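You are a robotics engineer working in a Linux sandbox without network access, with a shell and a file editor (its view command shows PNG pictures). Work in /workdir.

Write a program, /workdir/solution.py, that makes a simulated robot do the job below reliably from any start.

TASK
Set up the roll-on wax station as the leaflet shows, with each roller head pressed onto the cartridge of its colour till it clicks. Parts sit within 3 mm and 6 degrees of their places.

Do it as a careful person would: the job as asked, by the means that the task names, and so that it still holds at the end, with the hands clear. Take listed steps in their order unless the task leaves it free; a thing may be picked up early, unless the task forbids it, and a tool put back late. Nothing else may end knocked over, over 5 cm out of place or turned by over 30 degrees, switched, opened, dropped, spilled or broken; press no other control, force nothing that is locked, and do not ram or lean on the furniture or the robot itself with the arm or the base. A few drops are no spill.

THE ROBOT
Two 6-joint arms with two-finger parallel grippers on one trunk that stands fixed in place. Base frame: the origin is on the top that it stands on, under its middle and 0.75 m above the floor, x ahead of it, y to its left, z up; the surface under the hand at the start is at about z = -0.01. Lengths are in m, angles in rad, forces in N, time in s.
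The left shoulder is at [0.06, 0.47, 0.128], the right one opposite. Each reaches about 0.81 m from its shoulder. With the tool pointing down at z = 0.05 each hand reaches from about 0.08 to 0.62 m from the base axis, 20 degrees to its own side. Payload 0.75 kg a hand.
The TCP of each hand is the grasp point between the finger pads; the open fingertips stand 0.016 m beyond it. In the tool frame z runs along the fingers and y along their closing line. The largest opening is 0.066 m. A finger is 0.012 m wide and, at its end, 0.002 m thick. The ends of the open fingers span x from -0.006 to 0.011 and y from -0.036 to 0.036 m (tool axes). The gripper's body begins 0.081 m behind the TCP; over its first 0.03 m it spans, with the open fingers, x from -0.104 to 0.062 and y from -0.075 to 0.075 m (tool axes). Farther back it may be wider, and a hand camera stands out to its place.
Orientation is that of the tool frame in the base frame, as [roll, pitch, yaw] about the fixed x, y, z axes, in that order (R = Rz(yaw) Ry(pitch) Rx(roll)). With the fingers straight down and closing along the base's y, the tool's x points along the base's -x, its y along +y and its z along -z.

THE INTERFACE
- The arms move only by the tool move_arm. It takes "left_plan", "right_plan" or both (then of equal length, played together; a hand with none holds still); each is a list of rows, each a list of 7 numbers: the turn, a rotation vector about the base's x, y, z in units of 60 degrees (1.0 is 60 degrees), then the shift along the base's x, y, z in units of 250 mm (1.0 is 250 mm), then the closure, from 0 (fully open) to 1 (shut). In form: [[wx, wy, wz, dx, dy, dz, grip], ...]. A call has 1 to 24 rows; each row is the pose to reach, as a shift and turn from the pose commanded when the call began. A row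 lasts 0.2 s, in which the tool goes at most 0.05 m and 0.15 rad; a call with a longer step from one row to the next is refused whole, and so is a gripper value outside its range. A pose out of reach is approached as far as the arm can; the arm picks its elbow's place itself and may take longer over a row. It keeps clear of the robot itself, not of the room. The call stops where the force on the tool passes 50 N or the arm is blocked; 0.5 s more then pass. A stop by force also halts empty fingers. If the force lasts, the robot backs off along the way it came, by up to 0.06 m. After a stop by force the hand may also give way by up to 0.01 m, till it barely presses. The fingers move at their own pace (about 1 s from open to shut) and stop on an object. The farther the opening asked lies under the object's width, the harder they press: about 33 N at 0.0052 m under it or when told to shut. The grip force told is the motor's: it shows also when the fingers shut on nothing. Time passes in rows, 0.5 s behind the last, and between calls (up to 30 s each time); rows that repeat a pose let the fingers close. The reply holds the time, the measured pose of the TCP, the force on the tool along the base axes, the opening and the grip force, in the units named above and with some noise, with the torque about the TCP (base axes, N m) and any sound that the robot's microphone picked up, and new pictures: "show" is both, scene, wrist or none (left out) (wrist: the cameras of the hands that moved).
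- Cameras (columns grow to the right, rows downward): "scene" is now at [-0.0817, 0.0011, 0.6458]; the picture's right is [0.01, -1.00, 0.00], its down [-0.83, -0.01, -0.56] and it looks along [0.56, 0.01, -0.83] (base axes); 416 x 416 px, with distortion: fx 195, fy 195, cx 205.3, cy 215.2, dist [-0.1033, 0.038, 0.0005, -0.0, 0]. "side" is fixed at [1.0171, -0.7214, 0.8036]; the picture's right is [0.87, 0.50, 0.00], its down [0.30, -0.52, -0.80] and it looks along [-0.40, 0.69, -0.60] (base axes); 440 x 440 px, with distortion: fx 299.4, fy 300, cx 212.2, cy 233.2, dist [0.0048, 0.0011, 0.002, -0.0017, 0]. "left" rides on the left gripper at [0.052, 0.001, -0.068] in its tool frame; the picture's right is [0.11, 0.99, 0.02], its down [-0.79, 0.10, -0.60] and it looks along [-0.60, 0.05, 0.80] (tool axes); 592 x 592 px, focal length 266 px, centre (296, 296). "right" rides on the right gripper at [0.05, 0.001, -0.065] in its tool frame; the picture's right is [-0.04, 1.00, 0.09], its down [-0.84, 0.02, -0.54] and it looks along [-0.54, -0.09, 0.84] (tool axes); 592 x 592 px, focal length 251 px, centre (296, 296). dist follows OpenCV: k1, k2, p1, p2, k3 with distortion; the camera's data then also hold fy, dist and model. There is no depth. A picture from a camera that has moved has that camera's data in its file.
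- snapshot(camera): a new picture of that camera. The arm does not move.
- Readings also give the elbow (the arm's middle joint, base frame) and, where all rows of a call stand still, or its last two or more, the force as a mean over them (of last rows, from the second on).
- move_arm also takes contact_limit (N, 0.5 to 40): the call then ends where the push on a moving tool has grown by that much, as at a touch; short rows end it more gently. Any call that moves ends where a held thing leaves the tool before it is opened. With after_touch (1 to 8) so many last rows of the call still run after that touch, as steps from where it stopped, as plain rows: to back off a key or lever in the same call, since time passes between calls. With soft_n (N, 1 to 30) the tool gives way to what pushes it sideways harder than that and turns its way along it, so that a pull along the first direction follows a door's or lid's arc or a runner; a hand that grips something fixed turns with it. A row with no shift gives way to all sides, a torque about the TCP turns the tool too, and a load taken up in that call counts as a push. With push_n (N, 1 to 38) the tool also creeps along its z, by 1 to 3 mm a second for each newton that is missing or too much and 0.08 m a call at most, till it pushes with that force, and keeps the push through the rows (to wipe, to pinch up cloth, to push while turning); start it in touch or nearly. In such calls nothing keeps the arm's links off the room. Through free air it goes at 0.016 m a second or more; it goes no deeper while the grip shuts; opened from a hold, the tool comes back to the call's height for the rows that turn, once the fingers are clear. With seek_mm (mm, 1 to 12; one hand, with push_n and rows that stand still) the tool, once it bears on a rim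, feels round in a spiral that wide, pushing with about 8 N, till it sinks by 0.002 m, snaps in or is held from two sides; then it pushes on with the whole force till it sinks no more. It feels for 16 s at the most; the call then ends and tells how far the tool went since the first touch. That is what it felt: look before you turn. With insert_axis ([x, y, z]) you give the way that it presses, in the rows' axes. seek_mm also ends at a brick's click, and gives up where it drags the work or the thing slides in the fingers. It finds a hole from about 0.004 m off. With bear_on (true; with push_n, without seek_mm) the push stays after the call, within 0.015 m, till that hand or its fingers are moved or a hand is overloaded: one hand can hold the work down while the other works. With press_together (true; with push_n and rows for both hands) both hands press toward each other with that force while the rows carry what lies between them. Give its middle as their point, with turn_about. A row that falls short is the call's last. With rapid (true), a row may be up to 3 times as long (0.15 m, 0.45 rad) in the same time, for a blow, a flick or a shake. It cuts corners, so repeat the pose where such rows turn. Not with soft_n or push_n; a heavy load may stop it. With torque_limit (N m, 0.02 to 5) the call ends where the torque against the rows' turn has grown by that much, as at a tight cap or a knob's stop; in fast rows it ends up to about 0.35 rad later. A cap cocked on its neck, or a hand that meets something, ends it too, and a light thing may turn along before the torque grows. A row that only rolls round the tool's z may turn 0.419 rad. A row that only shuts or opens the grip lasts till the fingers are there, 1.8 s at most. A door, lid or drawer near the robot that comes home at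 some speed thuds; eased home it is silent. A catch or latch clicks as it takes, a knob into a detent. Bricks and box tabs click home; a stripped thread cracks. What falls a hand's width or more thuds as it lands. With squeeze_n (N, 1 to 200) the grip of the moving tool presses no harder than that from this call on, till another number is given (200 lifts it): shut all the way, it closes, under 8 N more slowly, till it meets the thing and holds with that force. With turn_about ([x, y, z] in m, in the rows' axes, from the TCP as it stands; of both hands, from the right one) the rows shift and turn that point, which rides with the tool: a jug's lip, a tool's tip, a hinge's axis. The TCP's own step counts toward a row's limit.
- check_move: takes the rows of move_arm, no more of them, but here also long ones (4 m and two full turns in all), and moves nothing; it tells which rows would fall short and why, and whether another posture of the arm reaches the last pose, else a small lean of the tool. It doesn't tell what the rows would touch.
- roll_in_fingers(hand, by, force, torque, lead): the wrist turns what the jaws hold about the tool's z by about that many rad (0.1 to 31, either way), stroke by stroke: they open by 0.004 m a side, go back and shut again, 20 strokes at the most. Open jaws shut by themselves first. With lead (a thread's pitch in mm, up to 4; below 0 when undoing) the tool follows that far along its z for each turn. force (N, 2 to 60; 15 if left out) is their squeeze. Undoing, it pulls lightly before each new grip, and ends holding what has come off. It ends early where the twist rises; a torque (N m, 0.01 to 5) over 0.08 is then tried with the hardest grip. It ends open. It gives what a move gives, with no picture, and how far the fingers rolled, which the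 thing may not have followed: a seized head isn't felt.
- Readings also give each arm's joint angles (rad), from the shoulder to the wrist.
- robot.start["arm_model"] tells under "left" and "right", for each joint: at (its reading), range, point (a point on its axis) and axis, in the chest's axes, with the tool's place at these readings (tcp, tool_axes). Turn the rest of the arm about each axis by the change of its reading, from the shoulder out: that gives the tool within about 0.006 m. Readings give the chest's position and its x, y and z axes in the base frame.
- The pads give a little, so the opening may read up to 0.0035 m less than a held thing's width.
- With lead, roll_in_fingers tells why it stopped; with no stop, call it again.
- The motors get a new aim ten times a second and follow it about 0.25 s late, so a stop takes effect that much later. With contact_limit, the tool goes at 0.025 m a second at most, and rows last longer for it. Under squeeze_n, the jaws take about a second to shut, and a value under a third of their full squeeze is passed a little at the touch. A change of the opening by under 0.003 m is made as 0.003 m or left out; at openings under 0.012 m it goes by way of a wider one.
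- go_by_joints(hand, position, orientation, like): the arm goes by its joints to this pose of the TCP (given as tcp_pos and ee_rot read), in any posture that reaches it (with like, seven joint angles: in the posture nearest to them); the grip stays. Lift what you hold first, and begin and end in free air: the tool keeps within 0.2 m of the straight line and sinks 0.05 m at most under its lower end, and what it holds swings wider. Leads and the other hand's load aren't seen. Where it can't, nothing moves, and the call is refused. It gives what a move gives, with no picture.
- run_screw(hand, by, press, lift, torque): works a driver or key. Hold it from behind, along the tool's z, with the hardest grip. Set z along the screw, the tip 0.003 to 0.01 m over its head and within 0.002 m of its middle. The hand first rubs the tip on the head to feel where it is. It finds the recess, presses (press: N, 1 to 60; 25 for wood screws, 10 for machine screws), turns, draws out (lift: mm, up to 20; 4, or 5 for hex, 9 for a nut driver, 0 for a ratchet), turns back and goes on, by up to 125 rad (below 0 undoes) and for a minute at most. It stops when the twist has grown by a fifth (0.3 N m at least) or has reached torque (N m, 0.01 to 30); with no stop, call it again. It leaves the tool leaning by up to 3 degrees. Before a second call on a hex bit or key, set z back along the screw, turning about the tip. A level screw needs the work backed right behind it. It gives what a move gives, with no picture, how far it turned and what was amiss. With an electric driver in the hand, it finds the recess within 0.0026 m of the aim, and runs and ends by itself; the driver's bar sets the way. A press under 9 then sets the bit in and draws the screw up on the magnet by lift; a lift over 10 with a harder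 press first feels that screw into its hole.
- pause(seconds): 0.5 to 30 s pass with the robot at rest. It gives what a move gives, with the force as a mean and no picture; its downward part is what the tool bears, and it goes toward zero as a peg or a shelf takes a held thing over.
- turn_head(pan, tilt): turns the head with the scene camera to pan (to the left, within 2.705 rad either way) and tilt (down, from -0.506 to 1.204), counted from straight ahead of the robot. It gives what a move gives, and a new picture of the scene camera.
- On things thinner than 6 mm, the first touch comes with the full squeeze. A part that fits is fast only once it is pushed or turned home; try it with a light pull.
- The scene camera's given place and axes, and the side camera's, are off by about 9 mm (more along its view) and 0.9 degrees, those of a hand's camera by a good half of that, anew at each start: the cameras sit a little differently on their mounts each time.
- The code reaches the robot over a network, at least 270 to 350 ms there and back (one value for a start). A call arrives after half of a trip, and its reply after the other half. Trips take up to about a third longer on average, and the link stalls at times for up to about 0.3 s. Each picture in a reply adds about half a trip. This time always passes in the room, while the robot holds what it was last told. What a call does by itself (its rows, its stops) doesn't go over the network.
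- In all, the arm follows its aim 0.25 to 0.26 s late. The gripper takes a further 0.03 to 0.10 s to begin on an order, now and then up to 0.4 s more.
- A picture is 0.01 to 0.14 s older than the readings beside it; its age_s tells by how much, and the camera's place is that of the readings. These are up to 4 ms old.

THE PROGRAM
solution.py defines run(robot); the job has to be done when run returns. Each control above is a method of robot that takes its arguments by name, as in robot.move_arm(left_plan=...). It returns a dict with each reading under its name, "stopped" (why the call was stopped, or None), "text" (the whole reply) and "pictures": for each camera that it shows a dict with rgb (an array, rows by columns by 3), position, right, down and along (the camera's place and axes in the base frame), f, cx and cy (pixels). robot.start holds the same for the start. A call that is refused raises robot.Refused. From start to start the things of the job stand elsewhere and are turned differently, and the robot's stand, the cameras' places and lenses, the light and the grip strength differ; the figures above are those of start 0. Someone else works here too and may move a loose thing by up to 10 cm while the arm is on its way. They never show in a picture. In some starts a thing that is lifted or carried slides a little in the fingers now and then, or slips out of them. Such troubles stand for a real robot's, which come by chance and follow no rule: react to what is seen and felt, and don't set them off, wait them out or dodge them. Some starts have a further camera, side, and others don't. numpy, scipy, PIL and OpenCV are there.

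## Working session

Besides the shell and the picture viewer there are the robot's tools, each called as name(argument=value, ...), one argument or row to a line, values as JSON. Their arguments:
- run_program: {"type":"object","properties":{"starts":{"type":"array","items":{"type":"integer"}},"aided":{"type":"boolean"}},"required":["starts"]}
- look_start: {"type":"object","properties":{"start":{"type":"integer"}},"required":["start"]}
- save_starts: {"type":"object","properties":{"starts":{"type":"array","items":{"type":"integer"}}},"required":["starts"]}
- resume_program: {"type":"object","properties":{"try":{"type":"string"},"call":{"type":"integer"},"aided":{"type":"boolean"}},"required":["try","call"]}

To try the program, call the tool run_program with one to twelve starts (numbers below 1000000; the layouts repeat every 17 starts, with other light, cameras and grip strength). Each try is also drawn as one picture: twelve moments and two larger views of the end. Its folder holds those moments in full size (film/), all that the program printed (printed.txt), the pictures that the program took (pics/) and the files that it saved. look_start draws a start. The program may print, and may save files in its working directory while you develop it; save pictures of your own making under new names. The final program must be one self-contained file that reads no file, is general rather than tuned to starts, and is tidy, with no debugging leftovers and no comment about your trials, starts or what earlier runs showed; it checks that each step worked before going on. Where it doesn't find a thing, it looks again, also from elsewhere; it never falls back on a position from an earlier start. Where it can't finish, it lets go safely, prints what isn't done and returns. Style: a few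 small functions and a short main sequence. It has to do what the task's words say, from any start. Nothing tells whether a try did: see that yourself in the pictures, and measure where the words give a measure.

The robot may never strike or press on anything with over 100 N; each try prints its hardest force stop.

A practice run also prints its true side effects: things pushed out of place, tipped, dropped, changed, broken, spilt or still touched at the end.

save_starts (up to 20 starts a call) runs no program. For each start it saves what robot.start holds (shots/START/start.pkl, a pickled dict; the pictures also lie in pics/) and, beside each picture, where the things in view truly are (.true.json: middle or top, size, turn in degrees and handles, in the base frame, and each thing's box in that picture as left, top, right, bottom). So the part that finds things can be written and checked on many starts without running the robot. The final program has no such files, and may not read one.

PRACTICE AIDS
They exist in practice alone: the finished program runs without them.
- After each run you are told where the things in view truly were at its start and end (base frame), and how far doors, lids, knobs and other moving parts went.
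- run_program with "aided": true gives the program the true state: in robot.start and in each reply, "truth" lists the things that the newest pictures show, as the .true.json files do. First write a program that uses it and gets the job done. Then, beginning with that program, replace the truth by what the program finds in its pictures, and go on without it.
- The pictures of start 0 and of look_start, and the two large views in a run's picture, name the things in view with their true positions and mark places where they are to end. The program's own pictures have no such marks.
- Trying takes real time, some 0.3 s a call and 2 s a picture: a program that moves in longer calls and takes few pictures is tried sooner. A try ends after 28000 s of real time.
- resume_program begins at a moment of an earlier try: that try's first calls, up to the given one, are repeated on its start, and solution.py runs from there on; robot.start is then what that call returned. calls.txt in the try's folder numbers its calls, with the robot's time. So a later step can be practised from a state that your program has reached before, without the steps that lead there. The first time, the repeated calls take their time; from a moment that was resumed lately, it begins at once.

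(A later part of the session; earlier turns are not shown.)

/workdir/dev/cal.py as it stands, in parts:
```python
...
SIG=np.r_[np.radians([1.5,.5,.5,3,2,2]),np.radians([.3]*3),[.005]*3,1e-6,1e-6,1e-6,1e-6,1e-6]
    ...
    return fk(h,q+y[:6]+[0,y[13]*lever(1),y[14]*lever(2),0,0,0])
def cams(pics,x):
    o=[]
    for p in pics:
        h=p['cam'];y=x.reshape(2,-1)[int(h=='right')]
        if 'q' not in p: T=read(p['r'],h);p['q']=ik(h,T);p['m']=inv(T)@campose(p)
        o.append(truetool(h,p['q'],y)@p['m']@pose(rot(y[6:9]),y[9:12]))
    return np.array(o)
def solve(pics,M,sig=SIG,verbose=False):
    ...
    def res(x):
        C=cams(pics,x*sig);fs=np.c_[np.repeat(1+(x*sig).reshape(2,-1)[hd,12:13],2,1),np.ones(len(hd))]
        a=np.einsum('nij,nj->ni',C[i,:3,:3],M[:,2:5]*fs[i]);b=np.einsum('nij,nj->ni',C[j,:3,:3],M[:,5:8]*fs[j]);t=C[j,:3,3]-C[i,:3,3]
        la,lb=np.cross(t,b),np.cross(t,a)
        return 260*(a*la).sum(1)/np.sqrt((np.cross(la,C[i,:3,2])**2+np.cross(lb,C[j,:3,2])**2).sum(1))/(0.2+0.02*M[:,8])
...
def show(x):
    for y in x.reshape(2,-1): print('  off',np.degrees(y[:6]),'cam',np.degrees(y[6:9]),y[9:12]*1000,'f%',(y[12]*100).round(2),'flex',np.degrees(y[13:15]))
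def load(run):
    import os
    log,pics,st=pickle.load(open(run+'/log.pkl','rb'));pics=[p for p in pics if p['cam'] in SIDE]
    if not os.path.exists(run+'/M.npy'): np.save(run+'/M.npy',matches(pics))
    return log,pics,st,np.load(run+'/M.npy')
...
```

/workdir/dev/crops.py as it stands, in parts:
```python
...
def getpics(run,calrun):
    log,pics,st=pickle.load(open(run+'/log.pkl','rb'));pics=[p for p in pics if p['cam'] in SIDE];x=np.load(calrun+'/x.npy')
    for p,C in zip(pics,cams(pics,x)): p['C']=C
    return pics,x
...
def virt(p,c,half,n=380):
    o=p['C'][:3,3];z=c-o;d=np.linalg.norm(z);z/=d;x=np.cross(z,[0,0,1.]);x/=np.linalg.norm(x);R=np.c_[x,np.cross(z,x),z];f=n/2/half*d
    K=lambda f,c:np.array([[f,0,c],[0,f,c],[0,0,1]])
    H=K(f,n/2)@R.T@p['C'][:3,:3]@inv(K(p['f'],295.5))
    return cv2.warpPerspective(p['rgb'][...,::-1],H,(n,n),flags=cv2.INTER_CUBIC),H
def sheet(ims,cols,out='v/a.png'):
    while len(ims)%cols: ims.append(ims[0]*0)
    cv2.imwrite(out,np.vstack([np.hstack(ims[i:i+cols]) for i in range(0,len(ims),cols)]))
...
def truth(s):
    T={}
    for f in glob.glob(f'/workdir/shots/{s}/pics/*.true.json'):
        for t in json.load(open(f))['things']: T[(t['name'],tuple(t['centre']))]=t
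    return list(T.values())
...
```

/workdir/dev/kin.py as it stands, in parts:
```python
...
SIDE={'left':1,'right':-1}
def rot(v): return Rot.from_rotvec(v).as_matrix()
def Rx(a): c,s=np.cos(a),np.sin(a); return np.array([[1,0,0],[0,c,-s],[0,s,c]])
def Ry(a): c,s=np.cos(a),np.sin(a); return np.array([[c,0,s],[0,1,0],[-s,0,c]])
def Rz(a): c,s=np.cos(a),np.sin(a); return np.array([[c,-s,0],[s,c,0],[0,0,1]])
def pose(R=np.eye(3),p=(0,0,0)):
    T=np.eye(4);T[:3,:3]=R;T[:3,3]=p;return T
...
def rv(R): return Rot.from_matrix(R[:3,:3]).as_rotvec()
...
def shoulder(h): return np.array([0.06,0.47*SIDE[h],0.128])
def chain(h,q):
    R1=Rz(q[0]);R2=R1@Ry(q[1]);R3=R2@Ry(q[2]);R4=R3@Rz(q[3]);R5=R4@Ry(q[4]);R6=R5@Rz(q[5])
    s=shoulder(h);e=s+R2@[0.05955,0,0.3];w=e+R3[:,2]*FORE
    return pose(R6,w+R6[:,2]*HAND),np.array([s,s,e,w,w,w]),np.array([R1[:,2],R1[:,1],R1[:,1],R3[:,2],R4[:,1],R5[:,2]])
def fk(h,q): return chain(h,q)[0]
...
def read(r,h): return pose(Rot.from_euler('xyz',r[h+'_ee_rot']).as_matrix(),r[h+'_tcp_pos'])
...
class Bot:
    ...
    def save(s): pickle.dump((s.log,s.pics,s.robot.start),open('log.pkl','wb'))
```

View /workdir/v/a.png

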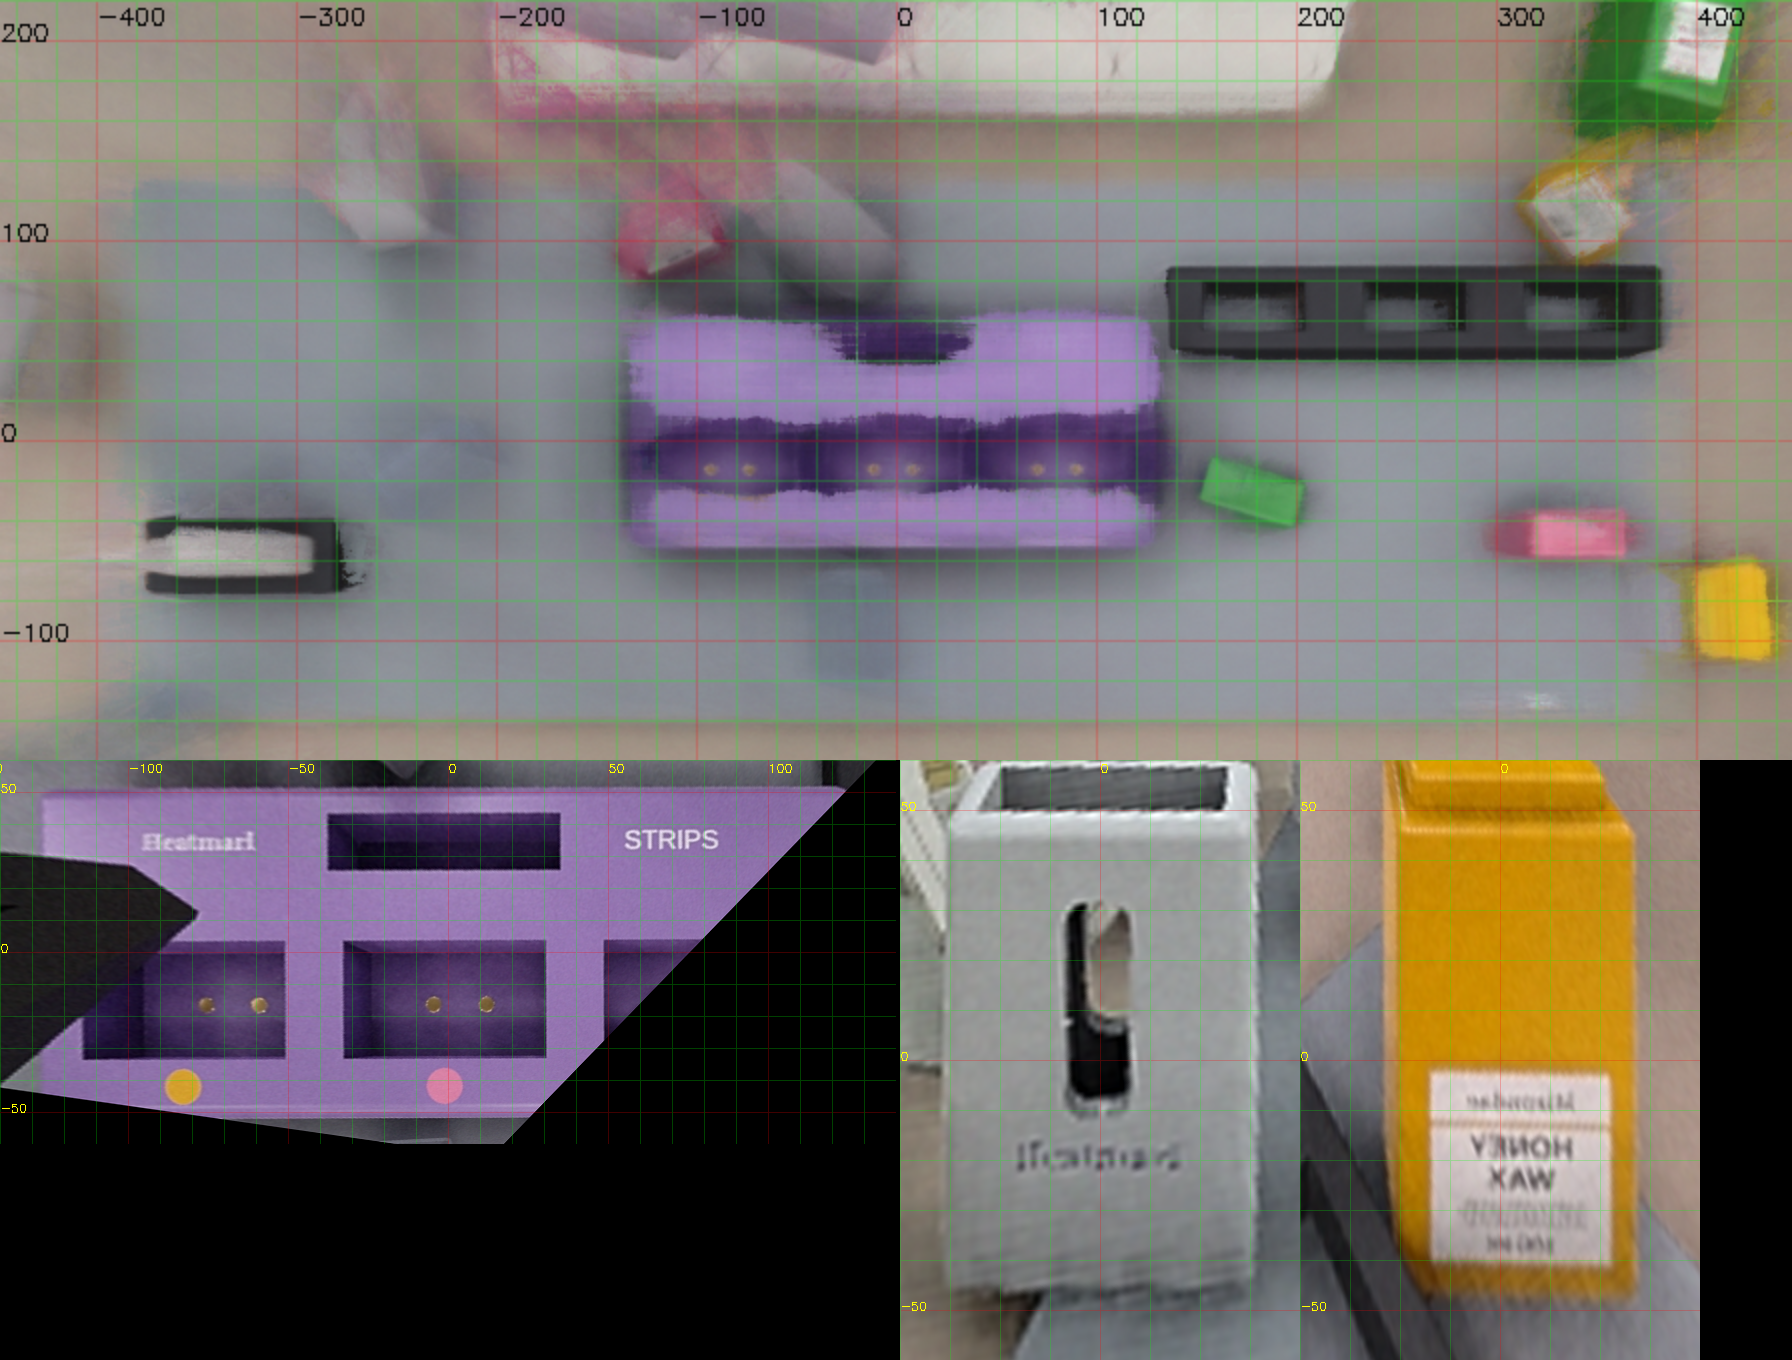

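```bash
cd /workdir; mkdir -p src; cat > src/a_geometry.py <<'E'
"""Set up the roll-on wax station: carton, warmers, cartridges, roller heads, covers.

The hands first photograph the table from many sides. These pictures calibrate both arms and
show where each part lies. Every part is then picked, turned upright or passed to the other
hand by way of the table if need be, measured in the fingers, fitted and checked by eye.
Lengths are in metres unless marked as mm; poses are 4 x 4 matrices in the base frame.
"""
import itertools

import cv2
import numpy as np
from scipy.spatial.transform import Rotation

MM, DEG = 0.001, np.pi / 180
X, Y, Z = np.eye(3)
inv, norm = np.linalg.inv, np.linalg.norm


class Trouble(Exception):
    """A step did not work out; the text says what was seen or felt."""


# ---------------------------------------------------------------- geometry

def unit(v):
    return v / (norm(v, axis=-1, keepdims=True) + 1e-12)


def dot(a, b):
    return np.einsum("...i,...i", a, b)


def shift(v):
    T = np.eye(4)
    T[:3, 3] = v
    return T


def turn(v):
    T = np.eye(4)
    T[:3, :3] = cv2.Rodrigues(np.asarray(v, float))[0]
    return T


def frame(origin, z, x):
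    """The pose at origin with this z axis and its x axis as near to x as can be."""
    T = shift(origin)
    y = unit(np.cross(z, x))
    T[:3, :3] = np.c_[np.cross(y, unit(z)), y, unit(z)]
    return T


def apply(T, points):
    return points @ T[:3, :3].T + T[:3, 3]


def difference(A, B):
    """Shift and turn that lead from pose A to pose B, along the base axes."""
    return np.r_[B[:3, 3] - A[:3, 3], Rotation.from_matrix(B[:3, :3] @ A[:3, :3].T).as_rotvec()]


def moved(T, step):
    return shift(T[:3, 3] + step[:3]) @ turn(step[3:6]) @ shift(-T[:3, 3]) @ T


def apart(A, B):
    """Distance and angle between two poses."""
    return norm(difference(A, B).reshape(2, 3), axis=1)


def spread(a, b, gap):
    count = max(1, round(norm(b - a) / gap))
    return a + (b - a) * (np.arange(count)[:, None] + 0.5) / count


SIGNS = np.array(list(itertools.product((-1, 1), repeat=3)))


def block(foot, z0, z1, top=None, at=(0, 0)):
    """Corners of an upright block, given in mm by its foot's and its top's size."""
    size = np.where(SIGNS[:, 2:] > 0, top or foot, foot)
    return np.c_[SIGNS[:, :2] * size / 2 + at, np.where(SIGNS[:, 2] > 0, z1, z0)] * MM


def faces(corners):
    """The six planes of a block (-x, +x, -y, +y, -z, +z) as rows of outward normal and offset."""
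    planes = []
    for axis, sign in itertools.product(range(3), (-1, 1)):
        a, b, c, d = corners[SIGNS[:, axis] == sign]
        normal = unit(np.cross(d - a, c - b))
        normal *= np.sign(normal @ (a - corners.mean(0)))
        planes.append(np.r_[normal, -normal @ (a + b + c + d) / 4])
    return np.array(planes)


def hidden(points, eyes, solids):
    """Which points lie behind one of the solids (sets of planes), seen from their eyes."""
    out = np.zeros(len(points), bool)
    for planes in solids:
        a, b = (planes[:, :3] @ p.T + planes[:, 3:] for p in (points, eyes))
        t = a / (a - b + 1e-12)
        out |= np.where(a > b, t, 0).max(0) < np.where(a > b, 1, t).min(0)
    return out


E
cat > src/b_shapes.py <<'E'
# ---------------------------------------------------------------- what the parts look like

class Shape:
    """Edge points and solids of a part about its middle: x is its width, y its depth, z up.

    blocks holds (corners, edge radius in mm); marks holds flat blocks: rims, windows, labels.
    """

    def __init__(self, blocks, marks=(), scale=1.0):
        corners = np.vstack([c for c, _ in blocks]) * scale
        self.size = np.ptp(corners, axis=0)
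        middle = corners.min(0) + self.size / 2
        self.corners = corners - middle
        self.blocks = [c * scale - middle for c, _ in blocks]
        self.solids, rows, gap = [], [], norm(self.size) ** 0.5 / 50
        for c, (_, radius) in zip(self.blocks, blocks):
            rows += self.block_edges(faces(c), radius * MM * scale, gap)
            self.solids.append(faces(c) + [0, 0, 0, (0.3 + 0.4 * radius) * MM])
        for c in marks:
            rows += self.mark_edges(c * scale - middle, gap)
        self.points, self.along, self.face_a, self.face_b, self.radius = np.split(
            np.array(rows), [3, 6, 9, 12], axis=1)

    @staticmethod
    def block_edges(planes, radius, gap):
        ids = (SIGNS > 0) + [0, 2, 4]
        core = [np.linalg.solve(planes[i, :3], -planes[i, 3] - radius) for i in ids]
        return [np.r_[p, unit(core[j] - core[i]), planes[shared, :3].ravel(), radius]
                for i, j in itertools.combinations(range(8), 2)
                if len(shared := np.intersect1d(ids[i], ids[j])) == 2
                for p in spread(core[i], core[j], gap)]

    @staticmethod
    def mark_edges(corners, gap):
        normal = (np.ptp(corners, axis=0) < 1e-9) * np.sign(corners[0])
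        return [np.r_[p, unit(b - a), normal, normal, 0]
                for a, b in itertools.combinations(np.unique(corners, axis=0), 2)
                if np.count_nonzero(b - a) == 1 for p in spread(a, b, gap)]


E
cat > dev/dims.py <<'E'
import sys; sys.path.insert(0,'/workdir/dev')
import crops, pickle, time
for f in ('a_geometry','b_shapes'): exec(open(f'/workdir/src/{f}.py').read())
np.set_printoptions(precision=2,suppress=True,linewidth=180)
def finger(w,s):
    c=block((58,24),-76,17,(13,4),(2,0));c[:,1]=s*(c[:,1]+w/2+np.where(SIGNS[:,2]>0,0.001,0.02));return c
class View:
    def __init__(s,p,x):
        h=p['cam'];s.rgb=p['rgb'];s.pose=p['C'];s.f=p['f'];s.eye=s.pose[:3,3];s.p=p
        T=crops.fk(h,p['q']+x.reshape(2,-1)[int(h=='right'),:6])
        g=(np.arange(148)*4+2-296)/s.f;rays=np.dstack([*np.meshgrid(g,g),np.ones((148,148))]).reshape(-1,3)
        m=hidden(apply(s.pose,rays*0.3),s.eye[None],[faces(apply(T,finger(p['r'][h+'_grip_width'],k))) for k in (-1,1)]).reshape(148,148).astype(np.uint8)
        m=cv2.dilate(m,np.ones((25,25)))&(cv2.resize(s.rgb,(148,148)).max(2)<80)|m
        s.free=1-cv2.dilate(m,np.ones((3,3)));s.free[[0,-1]]=0;s.free[:,[0,-1]]=0
    def pixels(s,P):
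        c=(P-s.eye)@s.pose[:3,:3];return (c[...,:2]/np.maximum(c[...,2:],1e-4)*s.f+295.5).astype(np.float32)
    def shows(s,P):
        u=np.clip(s.pixels(P)/4,0,147).astype(int);return s.free[u[...,1],u[...,0]]>0
def outline(shape,T,eyes):
    ray=shape.points-apply(inv(T),eyes)[:,None];d=unit(ray)
    a,b=-dot(d,shape.face_a),-dot(d,shape.face_b);mid=unit(shape.face_a+shape.face_b)
    n=np.cross(shape.along,d);seen=(np.maximum(a,b)>0.12)&(norm(n,axis=-1)>0.25);n=unit(n);n*=np.where(dot(n,mid)<0,-1,1)[...,None]
    rim=a*b<0
    return shape.points+shape.radius*np.where(rim[...,None],n,mid),n,seen,rim,norm(ray,axis=-1)
def measure(shape,T,views,reach,occ):
    eyes=np.array([v.eye for v in views]);P,n,seen,rim,dist=outline(shape,T,eyes)
    seen&=np.array([v.shows(p) for v,p in zip(views,apply(T,P))])&(rim|(shape.radius[:,0]<1.3*MM))
    vi,pi=np.nonzero(seen);k=~hidden(apply(T,P[seen]),eyes[vi],[s@inv(T) for s in shape.solids]+occ);vi,pi=vi[k],pi[k]
    W=apply(T,P[vi,pi]);N=n[vi,pi]@T[:3,:3].T;D=shape.along[pi]@T[:3,:3].T;px=dist[vi,pi]/280;step=np.maximum(reach/8,px/2)
    t=np.arange(-9,10);G=W[:,None,None]+(N*step[:,None])[:,None,None]*t[:,None]+(D*px[:,None])[:,None,None]*np.arange(-2,3)[:,None,None]
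    I=np.concatenate([cv2.remap(v.rgb,v.pixels(G[vi==i].reshape(-1,95,3)),None,cv2.INTER_LINEAR,borderMode=cv2.BORDER_REPLICATE) for i,v in enumerate(views) if (vi==i).any()]).reshape(-1,5,19,3).astype(np.float32)
    d=I[:,:,2:]-I[:,:,:-2];g=norm(d.mean(1),axis=-1)
    pk=(g[:,1:-1]>=g[:,2:])&(g[:,1:-1]>=g[:,:-2]);j=(pk*g[:,1:-1]**0.6*np.exp(-(t[2:-2]/4.)**2/2)).argmax(1)+1;r=np.arange(len(j))
    lo,c,hi=g[r,j-1],g[r,j],g[r,j+1];off=(j-8+np.clip((hi-lo)/(2*(2*c-lo-hi)+1e-6),-.5,.5))*step
    c=np.maximum(c-norm(d[r,:,j].std(1),axis=-1),0)
    return vi,pi,W+N*off[:,None],N,off,px,c**2/(c**2+6**2)
from scipy.optimize import least_squares
def flat(size,z,at=(0,0)): return block(size,z,z,at=at)
def sides(w,z0,z1,d): return [block((w,0),z0,z1,at=(0,s*d/2)) for s in (-1,1)]
def head(w,d,zs,tw,td,zt,h,ed,ew,rr,rz):
    return [(block((w,d),0,zs),0.4),(block((w,d),zs,zt,(tw,td)),0.0)]+[(block((2.2,td),zt,h,(2.2,ed),(s*(ew/2-1.1),0)),0.5) for s in (-1,1)],[]
MODELS={
 'dock':([263,107.4,38.3,3,83,-15,64.3,37.3,35,74,18.3],lambda w,d,h,r,bx,by,bw,bd,sy,sw,sd:([(block((w,d),0,h),r)],[flat((bw,bd),h,(k*bx,by)) for k in(-1,0,1)]+[flat((sw,sd),h,(0,sy))])),
 'roll-on':([63.3,36.3,96,3.5,51,24,13,37,80],lambda w,d,h,r,mw,md,ww,z0,z1:([(block((w,d),0,h),r)],[flat((mw,md),h)]+sides(ww,z0,z1,d))),
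 'cartridge':([50,23,98,2,44,17,105.6,1.4,36.5,11.5,50],lambda w,d,h,r,nw,nd,H,nr,lw,z0,z1:([(block((w,d),0,h),r),(block((nw,nd),h-4,H),nr)],sides(lw,z0,z1,d))),
 'carton':([73,17.3,96],lambda w,d,h:([(block((w,d),0,h),0)],[])),
 'cover':([56.8,30,53.7,0.8],lambda w,d,h,r:([(block((w,d),0,h),r)],[])),
 'wide':([50,23,12,46,12,22,31.6,8,46,5,26],head),'medium':([50,23,12,30,12,22,31.6,8,28,5,26],head),'narrow':([50,23,12,17,12,22,31.6,8,15,5,26],head)}
DATA={}
def data(s):
    if s not in DATA:
        V=[]
        for r in ('004','005') if s!=8 else ('004',):
            pics,x=crops.getpics(f'runs/{r}_start{s}',f'runs/004_start{s}');V+=[View(p,x) for p in pics]
        tr=crops.truth(s);DATA[s]=V,tr,[t for t in tr if 'board' in t['name']][0]['size'][0]/0.806
    return DATA[s]
def draw(shape,T,v,half):
    im,H=crops.virt(v.p,T[:3,3],half,310);P,n,seen,rim,_=outline(shape,T,v.eye[None]);k=seen[0]&~hidden(P[0],apply(inv(T),v.eye)[None],shape.solids)
    for u in cv2.perspectiveTransform(v.pixels(apply(T,P[0][k]))[None],H)[0]: cv2.circle(im,tuple((u*16).astype(int)),16,(255,0,0),-1,cv2.LINE_AA,4)
    return im
if __name__=='__main__':
  ims=[]
  for name in sys.argv[1:]:
    d0,mk=MODELS[name];d=np.array(d0,float);inst=[]
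    for s in (0,8,11):
        V,tr,sc=data(s)
        for t in tr:
            if name in t['name'] and t['tilt']==0:
                T=shift(t['centre'])@turn(Z*t['yaw']*DEG);vs=sorted([v for v in V if v.shows(T[:3,3])],key=lambda v:norm(v.eye-T[:3,3]))[:14]
                occ=[faces(apply(shift(o['centre'])@turn(Z*o['yaw']*DEG),SIGNS*o['size']/2)) for o in tr if o is not t and not any(k in o['name'] for k in('cover','board','leaf'))]
                if name=='carton': occ.append(faces(apply(T,block((95,36),-50,-34))))
                inst.append([T,vs,sc,occ,T.copy(),s])
    for reach in (4*MM,2*MM,1*MM,1*MM,1*MM):
        rows=[];rhs=[];E=[]
        for k,(T,vs,sc,occ,_,_) in enumerate(inst):
            sh=Shape(*mk(*d),sc);vi,pi,W,N,off,px,w=measure(sh,T,vs,reach,occ);eyes=np.array([v.eye for v in vs]);P0=outline(sh,T,eyes)[0][vi,pi]
            J=np.zeros((len(vi),len(d)+6*len(inst)))
            for j in range(len(d)): J[:,j]=dot((outline(Shape(*mk(*(d+1e-5*np.eye(len(d))[j])),sc),T,eyes)[0][vi,pi]-P0)@T[:3,:3].T,N)/1e-5
            J[:,len(d)+6*k:][:,:6]=np.c_[N,np.cross(W-T[:3,3],N)];sg=np.maximum(0.4*px,reach/4);w=np.sqrt(w/(sg**2+off**2))*(abs(J[:,:len(d)]).max(1)<0.01);rows.append(J*w[:,None]);rhs.append(off*w);E+=list(abs(off/px))
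        A=np.vstack(rows);b=np.concatenate(rhs);pr=np.r_[np.ones(len(d)),np.zeros(6*len(inst))]
        x=np.linalg.solve(A.T@A+np.diag(pr),A.T@b+np.r_[d0-d,np.zeros(6*len(inst))]);d+=x[:len(d)]
        for k,i in enumerate(inst): i[0]=moved(i[0],x[len(d)+6*k:][:6])
    print(name,d,'px',np.percentile(E,[50,80]))
    for i in inst[:: 1 if name=='dock' else 2]: print('   ',i[5],difference(i[4],i[0])/([MM]*3+[DEG]*3))
    T,vs,sc=inst[0][:3];sh=Shape(*mk(*d),sc);ims+=[draw(sh,T,v,norm(sh.size)*0.55) for v in (vs[0],vs[1],min(vs[:10],key=lambda v:unit(v.eye-T[:3,3])[2]))]
  crops.sheet(ims,6)
E
time python3 dev/dims.py dock roll-on cartridge carton cover wide medium narrow
```

```text
dock [262.79 107.58  39.47   5.66  82.51 -15.43  64.15  37.32  34.73  73.61  18.16] px [0.4  1.77]
    0 [ 0.33  1.27 -0.19  0.13 -0.03  0.24]
    8 [ 0.38  0.37 -1.31  0.18 -0.25  0.17]
    11 [ 1.44 -1.66  1.02  0.06 -0.32  0.11]
roll-on [63.34 36.6  95.81  3.75 50.82 24.11 12.39 36.61 80.08] px [0.43 1.41]
    0 [-1.3   2.72  0.37  0.05  0.07 -0.14]
    0 [0.3  1.93 0.94 0.03 0.02 0.75]
    11 [ 2.57 -0.19 -0.39  0.28 -1.23 -0.13]
cartridge [ 49.88  23.52  96.2    3.15  44.12  16.82 105.42   2.61  36.92   8.79  47.44] px [0.51 1.46]
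    0 [ 0.9   0.21  1.57 -1.92  1.87 -0.54]
    8 [-3.26  0.62  4.62  0.04  0.33 -0.24]
    8 [-1.87  0.8  -0.25 -0.19 -0.11 -0.22]
    11 [ 2.4  -0.36  1.74  0.77  1.62  0.82]
carton [72.83 17.08 96.  ] px [0.49 1.33]
    0 [-1.3   1.66  0.65 -0.05 -0.16 -0.06]
    11 [ 0.45 -1.01 -1.67 -0.57  0.64  0.27]
cover [55.12 28.36 52.51 -0.82] px [0.6  1.47]
    0 [-0.21  1.92  0.72  0.32 -0.11  0.35]
    8 [-1.72 -0.37 -1.37 -0.32 -3.46 -0.17]
    8 [-1.89 -0.17 -0.07  0.88 -1.44  0.74]
    11 [ 3.07  0.25  1.17  0.2  -1.32 -0.37]
wide [48.98 24.37 11.95 47.99 14.88 19.85 31.04  6.86 46.32  5.   26.  ] px [0.96 1.94]
    11 [ 0.82 -0.51  0.11 -1.8   0.15  0.35]
medium [49.7  22.59 13.64 29.2  12.26 23.59 30.88  8.75 28.39  5.   26.  ] px [0.68 1.65]
    0 [ 1.12  0.81 -1.07  1.55 -0.97 -0.91]
narrow [49.45 22.4  14.11 15.17 12.35 23.87 30.91 10.11 15.06  5.   26.  ] px [0.57 1.38]
    0 [ 1.79  0.67 -0.14  0.38 -1.06  0.58]
    11 [ 1.66 -1.56 -0.97  1.35  0.05  0.28]
real	0m9.393s
user	0m9.454s
sys	0m0.529s
```

View /workdir/v/a.png

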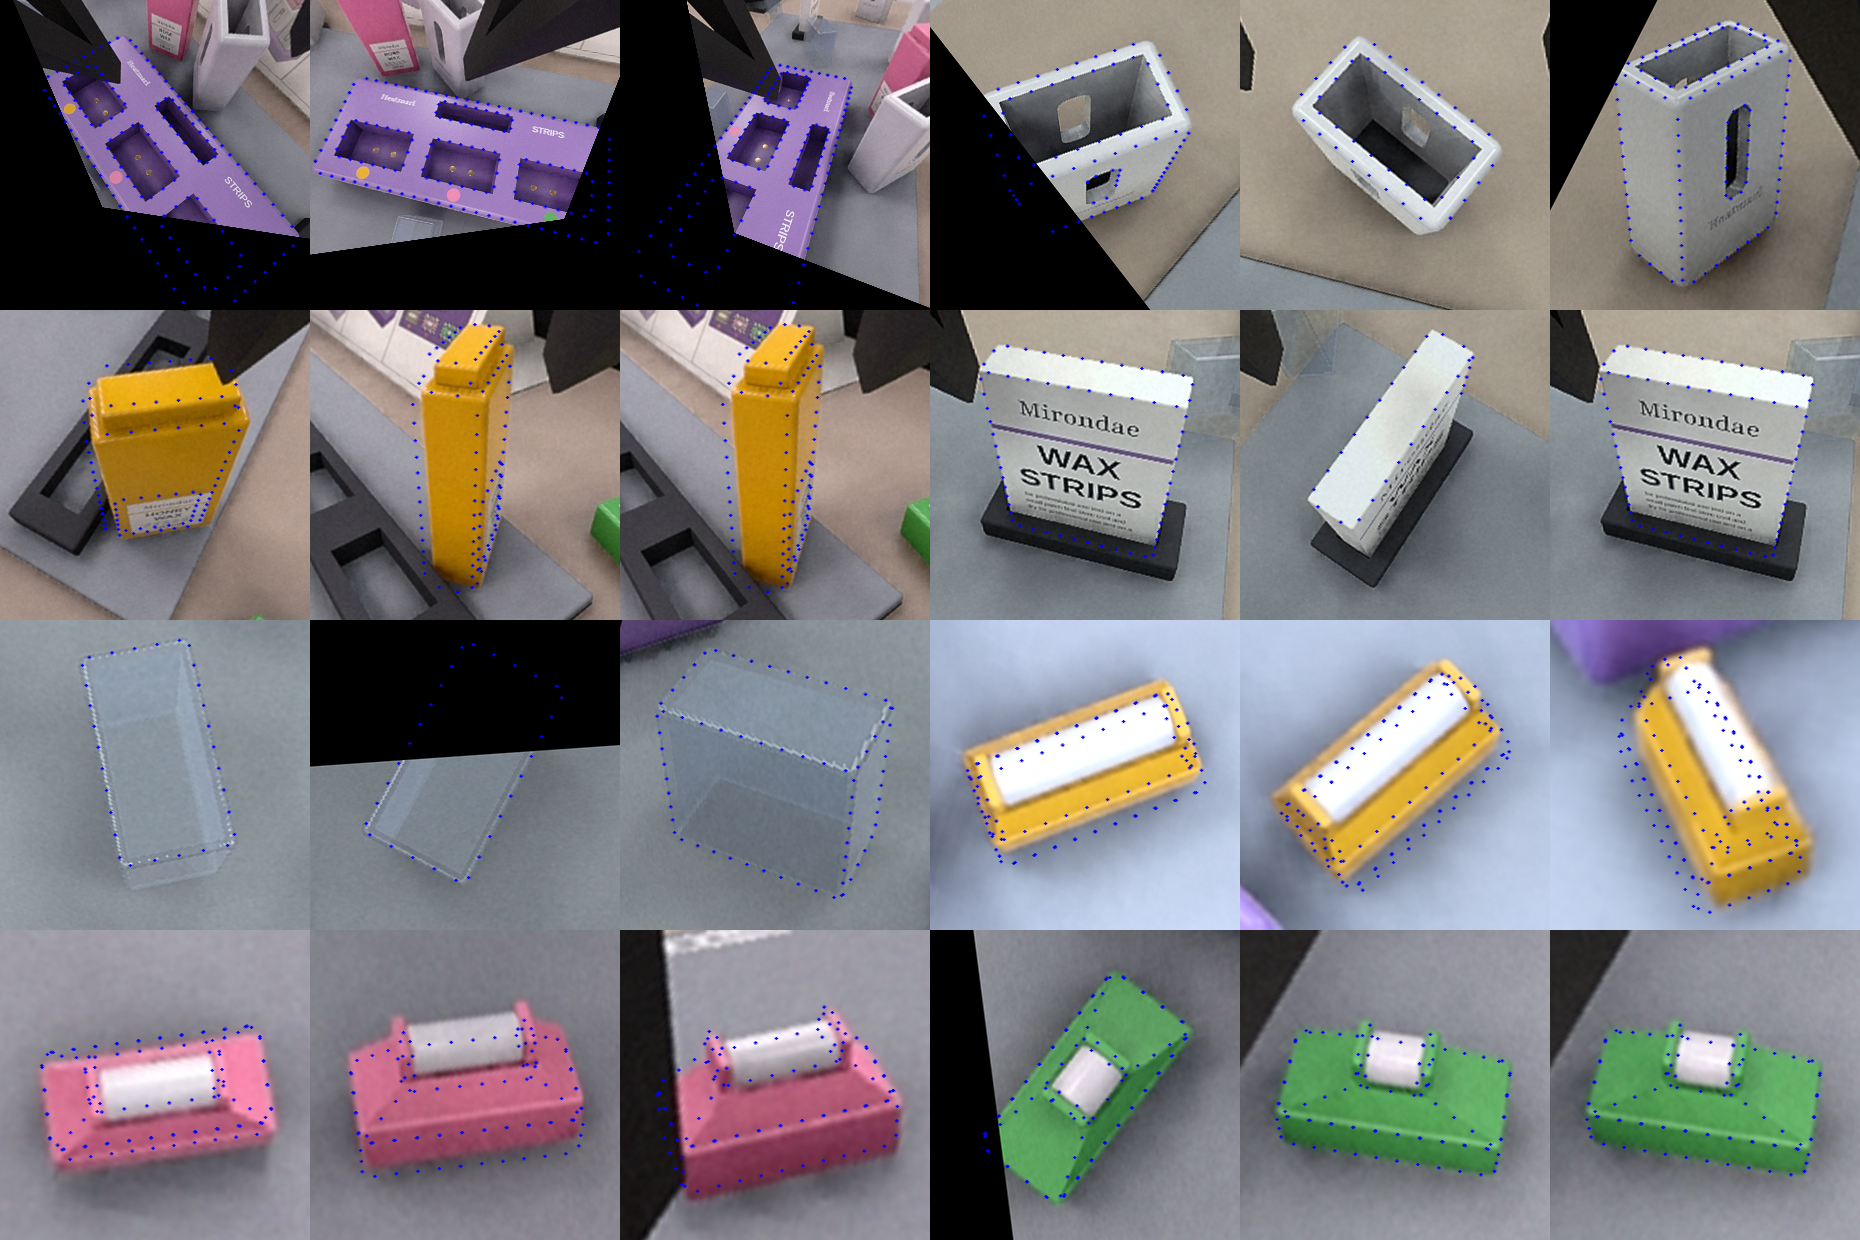

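```bash
cd /workdir; cat > /tmp/c.py <<'E'
import sys; sys.path.insert(0,'/workdir/dev')
from cal import *
for s in (0,11):
    run=f'runs/004_start{s}';log,pics,st,M=load(run);x=np.load(run+'/x.npy');C0=cams(pics,x)
    print('mount sd',[ (np.std([p['m'][:3,3] for p in pics if p['cam']==h],0)*1000, np.degrees(np.std([rv(p['m']) for p in pics if p['cam']==h],0))) for h in SIDE])
    out=[]
    for v,p in enumerate(pics):
        m=M[(M[:,0]==v)|(M[:,1]==v)];i,j=m[:,0].astype(int),m[:,1].astype(int);h=p['cam'];y=x.reshape(2,-1)[int(h=='right')]
        if len(m)<60: out.append((9,v,len(m)));continue
        def res(d):
            C=C0.copy();C[v]=fk(h,p['q']+y[:6]+np.radians(d))@p['m']@pose(rot(y[6:9]),y[9:12])
            a=np.einsum('nij,nj->ni',C[i,:3,:3],m[:,2:5]);b=np.einsum('nij,nj->ni',C[j,:3,:3],m[:,5:8]);t=C[j,:3,3]-C[i,:3,3]
            la,lb=np.cross(t,b),np.cross(t,a)
            return np.r_[260*(a*la).sum(1)/np.sqrt((np.cross(la,C[i,:3,2])**2+np.cross(lb,C[j,:3,2])**2).sum(1))/(0.2+0.02*m[:,8]),np.repeat(d/1.,10)]
        r0=np.median(abs(res(np.zeros(6))[:-60]));o=least_squares(res,np.zeros(6),loss='cauchy',f_scale=1.5)
        T,P,A=chain(h,p['q']);g=[np.cross(T[:3,2],[0,0,-1])@A[k] for k in (3,4)]+[np.cross(-T[:3,0],[0,0,-1])@A[5]]
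        out.append((-r0/np.median(abs(o.fun[:-60])),v,len(m),r0.round(2),o.x,np.array(g)))
    print([o[1:] for o in out if o[0]==9])
    for o in sorted(out,key=lambda o:o[0])[:9]: print(*o[1:])
E
python3 /tmp/c.py
```

```text
mount sd [(array([0.14, 0.14, 0.13]), array([0.05, 0.04, 0.04])), (array([0.17, 0.15, 0.15]), array([0.05, 0.05, 0.04]))]
[(28, 16), (29, 37)]
32 61 0.98 [-0.06  0.01  0.16  0.04 -0.28 -0.05] [-0.2  -0.15  0.1 ]
74 201 1.87 [ 0.1   0.05 -0.11 -0.12  0.07  0.11] [-0.13 -0.39  0.42]
61 198 2.14 [ 0.34 -0.17  0.46 -0.1  -0.59  0.2 ] [-0.28  0.26  0.3 ]
37 780 0.74 [ 0.05 -0.06 -0.16  0.02  0.29  0.04] [ 0.03 -0.08 -0.05]
35 109 0.75 [ 0.13  0.02  0.04 -0.08 -0.13  0.19] [-0.21  0.22  0.19]
27 102 1.35 [-0.1  -0.11  0.04  0.05  0.23  0.05] [-0.36 -0.37  0.53]
60 246 1.19 [-0.   -0.09  0.06 -0.09  0.02  0.04] [ 0.14 -0.21  0.08]
62 290 1.01 [-0.03 -0.15 -0.01 -0.    0.06 -0.06] [ 0.24 -0.32 -0.3 ]
67 232 0.76 [ 0.04  0.03  0.09  0.02 -0.12  0.08] [ 0.19 -0.28 -0.32]
mount sd [(array([0.14, 0.17, 0.16]), array([0.04, 0.05, 0.04])), (array([0.16, 0.17, 0.11]), array([0.04, 0.04, 0.04]))]
[(28, 59), (79, 21)]
66 219 0.67 [ 0.09 -0.14  0.05 -0.03  0.06  0.1 ] [ 0.12 -0.1  -0.16]
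67 248 0.69 [ 0.01 -0.1  -0.07  0.04  0.17 -0.12] [ 0.19 -0.29 -0.32]
21 398 1.37 [ 0.11 -0.11 -0.05 -0.05  0.21  0.08] [-0.07  0.23  0.23]
61 389 1.77 [ 0.32 -0.13  0.18 -0.21 -0.25  0.32] [-0.28  0.27  0.3 ]
29 69 2.89 [-0.04 -0.21  0.42  0.04 -0.43 -0.27] [-0.06 -0.05  0.08]
14 506 1.73 [-0.1   0.07 -0.12  0.01 -0.06 -0.29] [ 0.07 -0.09  0.1 ]
58 1093 0.93 [ 0.03 -0.05  0.11 -0.04 -0.1   0.11] [ 0.26 -0.34 -0.32]
43 948 0.82 [-0.03  0.02 -0.08  0.04  0.06 -0.03] [-0.3   0.39 -0.02]
77 244 1.04 [-0.04  0.64 -1.18  0.12  0.9  -0.03] [-0.01 -0.27 -0.21]
```

```bash
cd /workdir; cat > /tmp/d.py <<'E'
import sys; sys.path.insert(0,'/workdir/dev')
from dims import *
# triangulate blob centres of the dock's dots and the roller of the narrow head, and list each view's miss
for s in (0,8,11):
    V,tr,sc=data(s);d=[t for t in tr if 'dock' in t['name']][0];T=shift(d['centre'])@turn(Z*d['yaw']*DEG)
    d0,mk=MODELS['dock'];sh=Shape(*mk(262.8,107.4,38.3,4,82.5,-15.4,64.15,37.3,34.7,73.6,18.1),sc)
    for a in ('points','along','face_a','face_b','radius'): setattr(sh,a,getattr(sh,a)[sh.radius[:,0]==0])
    def fit(T,vs,pri):
        T0=T
        for reach in [6,6,4,4,3,2,2,1,1,1,1]:
            vi,pi,W,N,off,px,w=measure(sh,T,vs,reach*MM,[]);J=np.c_[N,np.cross(W-T[:3,3],N)];w=w/(np.maximum(0.5*px,reach*MM/3)**2+off**2)
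            T=moved(T,np.linalg.solve(J.T@(J*w[:,None])+np.diag(pri),J.T@(w*off)+pri*difference(T,T0)))
        return T,len(vi),np.median(abs(off/px))
    vs=[v for v in V if v.shows(apply(T,sh.points)).mean()>0.6 and norm(v.eye-T[:3,3])<0.4]
    T1,n,e=fit(T,vs,np.zeros(6));print(s,len(vs),difference(T,T1)/([MM]*3+[DEG]*3),e)
    for h in('left','right'):
        R=[]
        for v in vs:
            if v.p['cam']==h:
                T2,n,e=fit(T1,[v],np.r_[[1e5]*3,[1e7]*3]);R.append(np.r_[(T2-T1)[:3,3]/MM,(T2-T1)[:3,3]@v.pose[:3,:3]/MM,e])
        print(h,'mean',np.mean(R,0),'sd',np.std(R,0),'max',np.abs(R).max(0))
E
python3 /tmp/d.py
```

```text
0 35 [0.25 1.39 0.36 0.02 0.03 0.12] 0.18099296092987063
left mean [-0.43  1.11  0.86  0.57  0.25 -1.09  0.11] sd [0.2  0.24 0.23 0.41 0.56 0.5  0.03] max [0.76 1.5  1.19 1.2  1.07 1.82 0.17]
right mean [ 0.   -0.1  -0.02 -0.02 -0.04  0.01  0.1 ] sd [0.22 0.23 0.2  0.18 0.17 0.3  0.02] max [0.67 0.74 0.52 0.41 0.32 1.05 0.14]
8 37 [-4.85 -0.13 -1.01  0.09  0.49 -0.  ] 0.177052840590477
left mean [ 0.08 -0.34 -0.46 -0.07 -0.05  0.54  0.12] sd [0.23 0.39 0.22 0.24 0.23 0.42 0.05] max [0.41 1.24 0.96 0.42 0.5  1.59 0.22]
right mean [-0.03  0.    0.07  0.06  0.03 -0.04  0.08] sd [0.15 0.18 0.19 0.16 0.17 0.19 0.03] max [0.32 0.35 0.41 0.33 0.35 0.36 0.14]
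11 43 [ 3.76 -1.61  1.42  0.01 -0.1   0.31] 0.23455175757408142
left mean [-0.11  0.84  0.44  0.52  0.18 -0.61  0.16] sd [0.24 0.35 0.3  0.4  0.44 0.4  0.04] max [0.6  1.24 1.07 1.12 1.09 1.32 0.23]
right mean [ 0.02 -0.08 -0.1   0.02  0.02  0.18  0.14] sd [0.29 0.4  0.37 0.23 0.28 0.49 0.04] max [0.83 1.15 0.75 0.54 0.69 1.36 0.24]
```

```bash
cd /workdir; cat > /tmp/c.py <<'E'
import sys; sys.path.insert(0,'/workdir/dev')
import cal
from cal import *
def fk2(h,q,y):
    # 12 f; 13,14 flex; 15-17 base pos; 18,19 base tilt; 20,21 link lengths; 22-27 gains; 28-30 twists
    T,P,A=chain(h,q);lever=lambda j:np.cross(P[3]-P[j],[0,0,-1])@A[j]
    q=q+y[:6]+[0,y[13]*lever(1),y[14]*lever(2),0,0,0]+y[22:28]*(q-[-0.6*SIDE[h],0.2,1.3,0,1.5,0])
    R1=Rx(y[18])@Ry(y[19])@Rz(q[0])@Rx(y[28]);R2=R1@Ry(q[1]);R3=R2@Ry(q[2])@Rx(y[29]);R6=R3@Rz(q[3])@Ry(q[4])@Rx(y[30])@Rz(q[5])
    w=shoulder(h)+y[15:18]+R2@[0.05955,0,0.3+y[20]]+R3[:,2]*(FORE+y[21])
    return pose(R6,w+R6[:,2]*HAND)
cal.truetool=fk2
run=sys.argv[1];log,pics,st,M=load(run);cross=(M[:,0]<40)&(M[:,1]>=40);print(run,'cross',cross.mean())
M=M[::3]
for name,idx,sg in (('none',[],0),('base',[15,16,17],0.003),('tilt',[18,19],0.01),('len',[20,21],0.003),('gain',range(22,28),0.01),('twist',[28,29,30],0.01),('flex',[12,13,14],0.05)):
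    s=np.r_[SIG[:12],np.full(19,1e-7)];s[list(idx)]=sg
    x=solve(pics,M,s,True);print(name,[y[list(idx)]*1000 for y in x.reshape(2,-1)],[np.degrees(y[:3]) for y in x.reshape(2,-1)])
E
export OMP_NUM_THREADS=1 OPENBLAS_NUM_THREADS=1; (python3 /tmp/c.py runs/004_start0 > /tmp/o1 &  python3 /tmp/c.py runs/004_start8; wait; cat /tmp/o1)
```

```text
runs/004_start8 cross 0.3011142395015875
n 11129 res [0.87 1.78 4.4 ]
none [array([], dtype=float64), array([], dtype=float64)] [array([ 0.76,  0.37, -0.2 ]), array([1.63, 0.35, 0.06])]
n 11129 res [0.85 1.76 4.38]
base [array([0.55, 0.21, 1.42]), array([-0.54, -0.21, -1.42])] [array([ 0.66,  0.43, -0.18]), array([1.58, 0.23, 0.02])]
n 11129 res [0.83 1.72 4.31]
tilt [array([-1.36, -0.64]), array([-5.3,  0.6])] [array([ 0.75,  0.37, -0.16]), array([1.63, 0.07, 0.05])]
n 11129 res [0.86 1.78 4.41]
len [array([0.2 , 0.13]), array([-0.37, -0.02])] [array([ 0.74,  0.39, -0.21]), array([1.62, 0.33, 0.05])]
n 11129 res [0.85 1.75 4.35]
gain [array([ 0.03,  0.16, -0.2 ,  0.03,  0.01, -0.1 ]), array([-1.14, -1.55, -0.78, -2.06,  0.18,  0.37])] [array([ 0.76,  0.36, -0.15]), array([1.68, 0.42, 0.01])]
n 11129 res [0.86 1.74 4.35]
twist [array([-1.33,  0.47,  0.33]), array([ 0.91,  0.77, -1.09])] [array([ 0.76,  0.39, -0.19]), array([1.66, 0.34, 0.09])]
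n 11129 res [0.84 1.75 4.36]
flex [array([ -1.73,   1.49, -25.61]), array([-2.84, -1.18, -4.05])] [array([0.78, 0.32, 0.27]), array([1.63, 0.42, 0.07])]
runs/004_start0 cross 0.301724927491986
n 10919 res [0.73 1.53 3.35]
none [array([], dtype=float64), array([], dtype=float64)] [array([-0.11, -0.06,  0.07]), array([ 1.64,  0.09, -0.04])]
n 10919 res [0.71 1.48 3.31]
base [array([ 0.35, -0.57,  2.13]), array([-0.34,  0.56, -2.13])] [array([-0.12,  0.08,  0.12]), array([ 1.54, -0.04, -0.08])]
n 10919 res [0.7  1.47 3.32]
tilt [array([-1.38, -2.11]), array([-3.98,  2.09])] [array([-0.13,  0.01,  0.15]), array([ 1.62, -0.15, -0.07])]
n 10919 res [0.73 1.52 3.3 ]
len [array([0.76, 0.98]), array([0.18, 0.35])] [array([-0.05,  0.02,  0.02]), array([ 1.52,  0.13, -0.07])]
n 10919 res [0.71 1.48 3.34]
gain [array([ 0.38,  0.45,  0.42,  0.24, -0.14, -0.18]), array([-0.63, -0.53, -0.53, -2.96, -1.17,  0.03])] [array([-0.08, -0.01,  0.1 ]), array([ 1.64,  0.11, -0.04])]
n 10919 res [0.73 1.52 3.32]
twist [array([ 1.1 ,  0.69, -0.12]), array([-1.54, -0.36, -1.34])] [array([-0.07, -0.05,  0.04]), array([ 1.59,  0.1 , -0.06])]
n 10919 res [0.73 1.52 3.34]
flex [array([-0.79,  0.27, -2.57]), array([-0.86, -0.05, 16.48])] [array([-0.11, -0.07,  0.12]), array([ 1.64,  0.09, -0.33])]
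```

```bash
cd /workdir; python3 - <<'E'
s=open('dev/cal.py').read()
a=s.index('SIG=');b=s.index('def cams')
s=s[:a]+'''SIG=np.r_[np.radians([1.5,.5,.5,3,2,2]),np.radians([.3]*3),[.005]*3,[0.002]*3,[0.004]*2]
def truetool(h,q,y):
    return pose(Rx(y[15])@Ry(y[16]),shoulder(h)+y[12:15])@pose(p=-shoulder(h))@fk(h,q+y[:6])
'''+s[b:]
s=s.replace("'f%',(y[12]*100).round(2),'flex',np.degrees(y[13:15])","'base',y[12:]*1000")
open('dev/cal.py','w').write(s)
s=open('dev/dims.py').read().replace("crops.fk(h,p['q']+x.reshape(2,-1)[int(h=='right'),:6])","crops.truetool(h,p['q'],x.reshape(2,-1)[int(h=='right')])");open('dev/dims.py','w').write(s)
import sys; sys.path.insert(0,'/workdir/dev')
from cal import *
for n in (0,8,11):
    run=f'runs/004_start{n}';log,pics,st,M=load(run);x=solve(pics,M[::2],verbose=True);show(x);np.save(run+'/x.npy',x)
E
python3 /tmp/d.py
```

```text
n 16378 res [0.69 1.41 3.14]
  off [0.08 0.02 0.12 1.09 0.32 0.39] cam [0.16 0.07 0.04] [ 0.09 -3.37 -4.31] base [-0.07 -1.69  0.36  1.84 -2.76]
  off [ 1.52 -0.15 -0.05 -3.38 -1.57 -1.22] cam [-0.22 -0.21 -0.09] [-5.29 -1.97 11.22] base [ 0.52  1.69 -0.36 -3.2   2.75]
n 16693 res [0.83 1.7  4.21]
  off [ 0.77  0.38 -0.17 -1.54  2.33  2.68] cam [-0.07 -0.2  -0.14] [ 6.24 -0.44  6.23] base [-0.95 -0.12  0.74  0.5  -0.81]
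  off [ 1.62  0.08  0.04 -3.75  0.1   0.26] cam [-0.29 -0.25 -0.19] [-2.89  0.76 -4.33] base [-0.86  0.12 -0.74 -3.29  0.8 ]
n 18421 res [0.74 1.56 5.14]
  off [-0.17  0.03 -0.29  0.47 -1.32  0.29] cam [-0.28  0.04  0.06] [  5.18   1.55 -11.08] base [-0.49 -1.84  0.52  0.63 -1.81]
  off [ 0.79 -0.38 -0.13 -3.1  -0.88  1.4 ] cam [ 0.37 -0.23 -0.03] [-0.17  5.26  6.07] base [-0.89  1.84 -0.52 -2.59  1.81]
0 35 [1.51 2.01 0.11 0.06 0.09 0.1 ] 0.1101452186703682
left mean [-0.08  0.13  0.19  0.08  0.06 -0.21  0.06] sd [0.13 0.14 0.14 0.11 0.14 0.17 0.02] max [0.34 0.38 0.36 0.35 0.27 0.38 0.09]
right mean [ 0.04  0.07 -0.13 -0.   -0.01  0.18  0.08] sd [0.24 0.26 0.24 0.16 0.14 0.36 0.03] max [0.75 1.09 0.82 0.42 0.27 1.54 0.13]
8 37 [-5.56 -0.27 -0.88  0.1   0.38  0.01] 0.1603011190891266
left mean [-0.01 -0.15 -0.19 -0.03 -0.04  0.2   0.11] sd [0.22 0.38 0.23 0.23 0.21 0.41 0.05] max [0.43 1.03 0.71 0.44 0.45 1.26 0.19]
right mean [ 0.01  0.01  0.06  0.02  0.01 -0.06  0.08] sd [0.13 0.21 0.19 0.18 0.16 0.2  0.03] max [0.25 0.38 0.44 0.37 0.42 0.41 0.14]
11 43 [ 4.25 -1.5   1.52  0.01  0.02  0.21] 0.14278286695480347
left mean [ 0.09 -0.23 -0.15  0.05  0.11  0.27  0.11] sd [0.23 0.33 0.32 0.18 0.13 0.46 0.03] max [0.42 0.98 0.7  0.41 0.37 1.1  0.18]
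right mean [ 0.03  0.24 -0.35  0.05 -0.05  0.4   0.12] sd [0.22 0.35 0.39 0.16 0.24 0.5  0.05] max [0.72 1.37 1.29 0.5  0.7  1.59 0.27]
```

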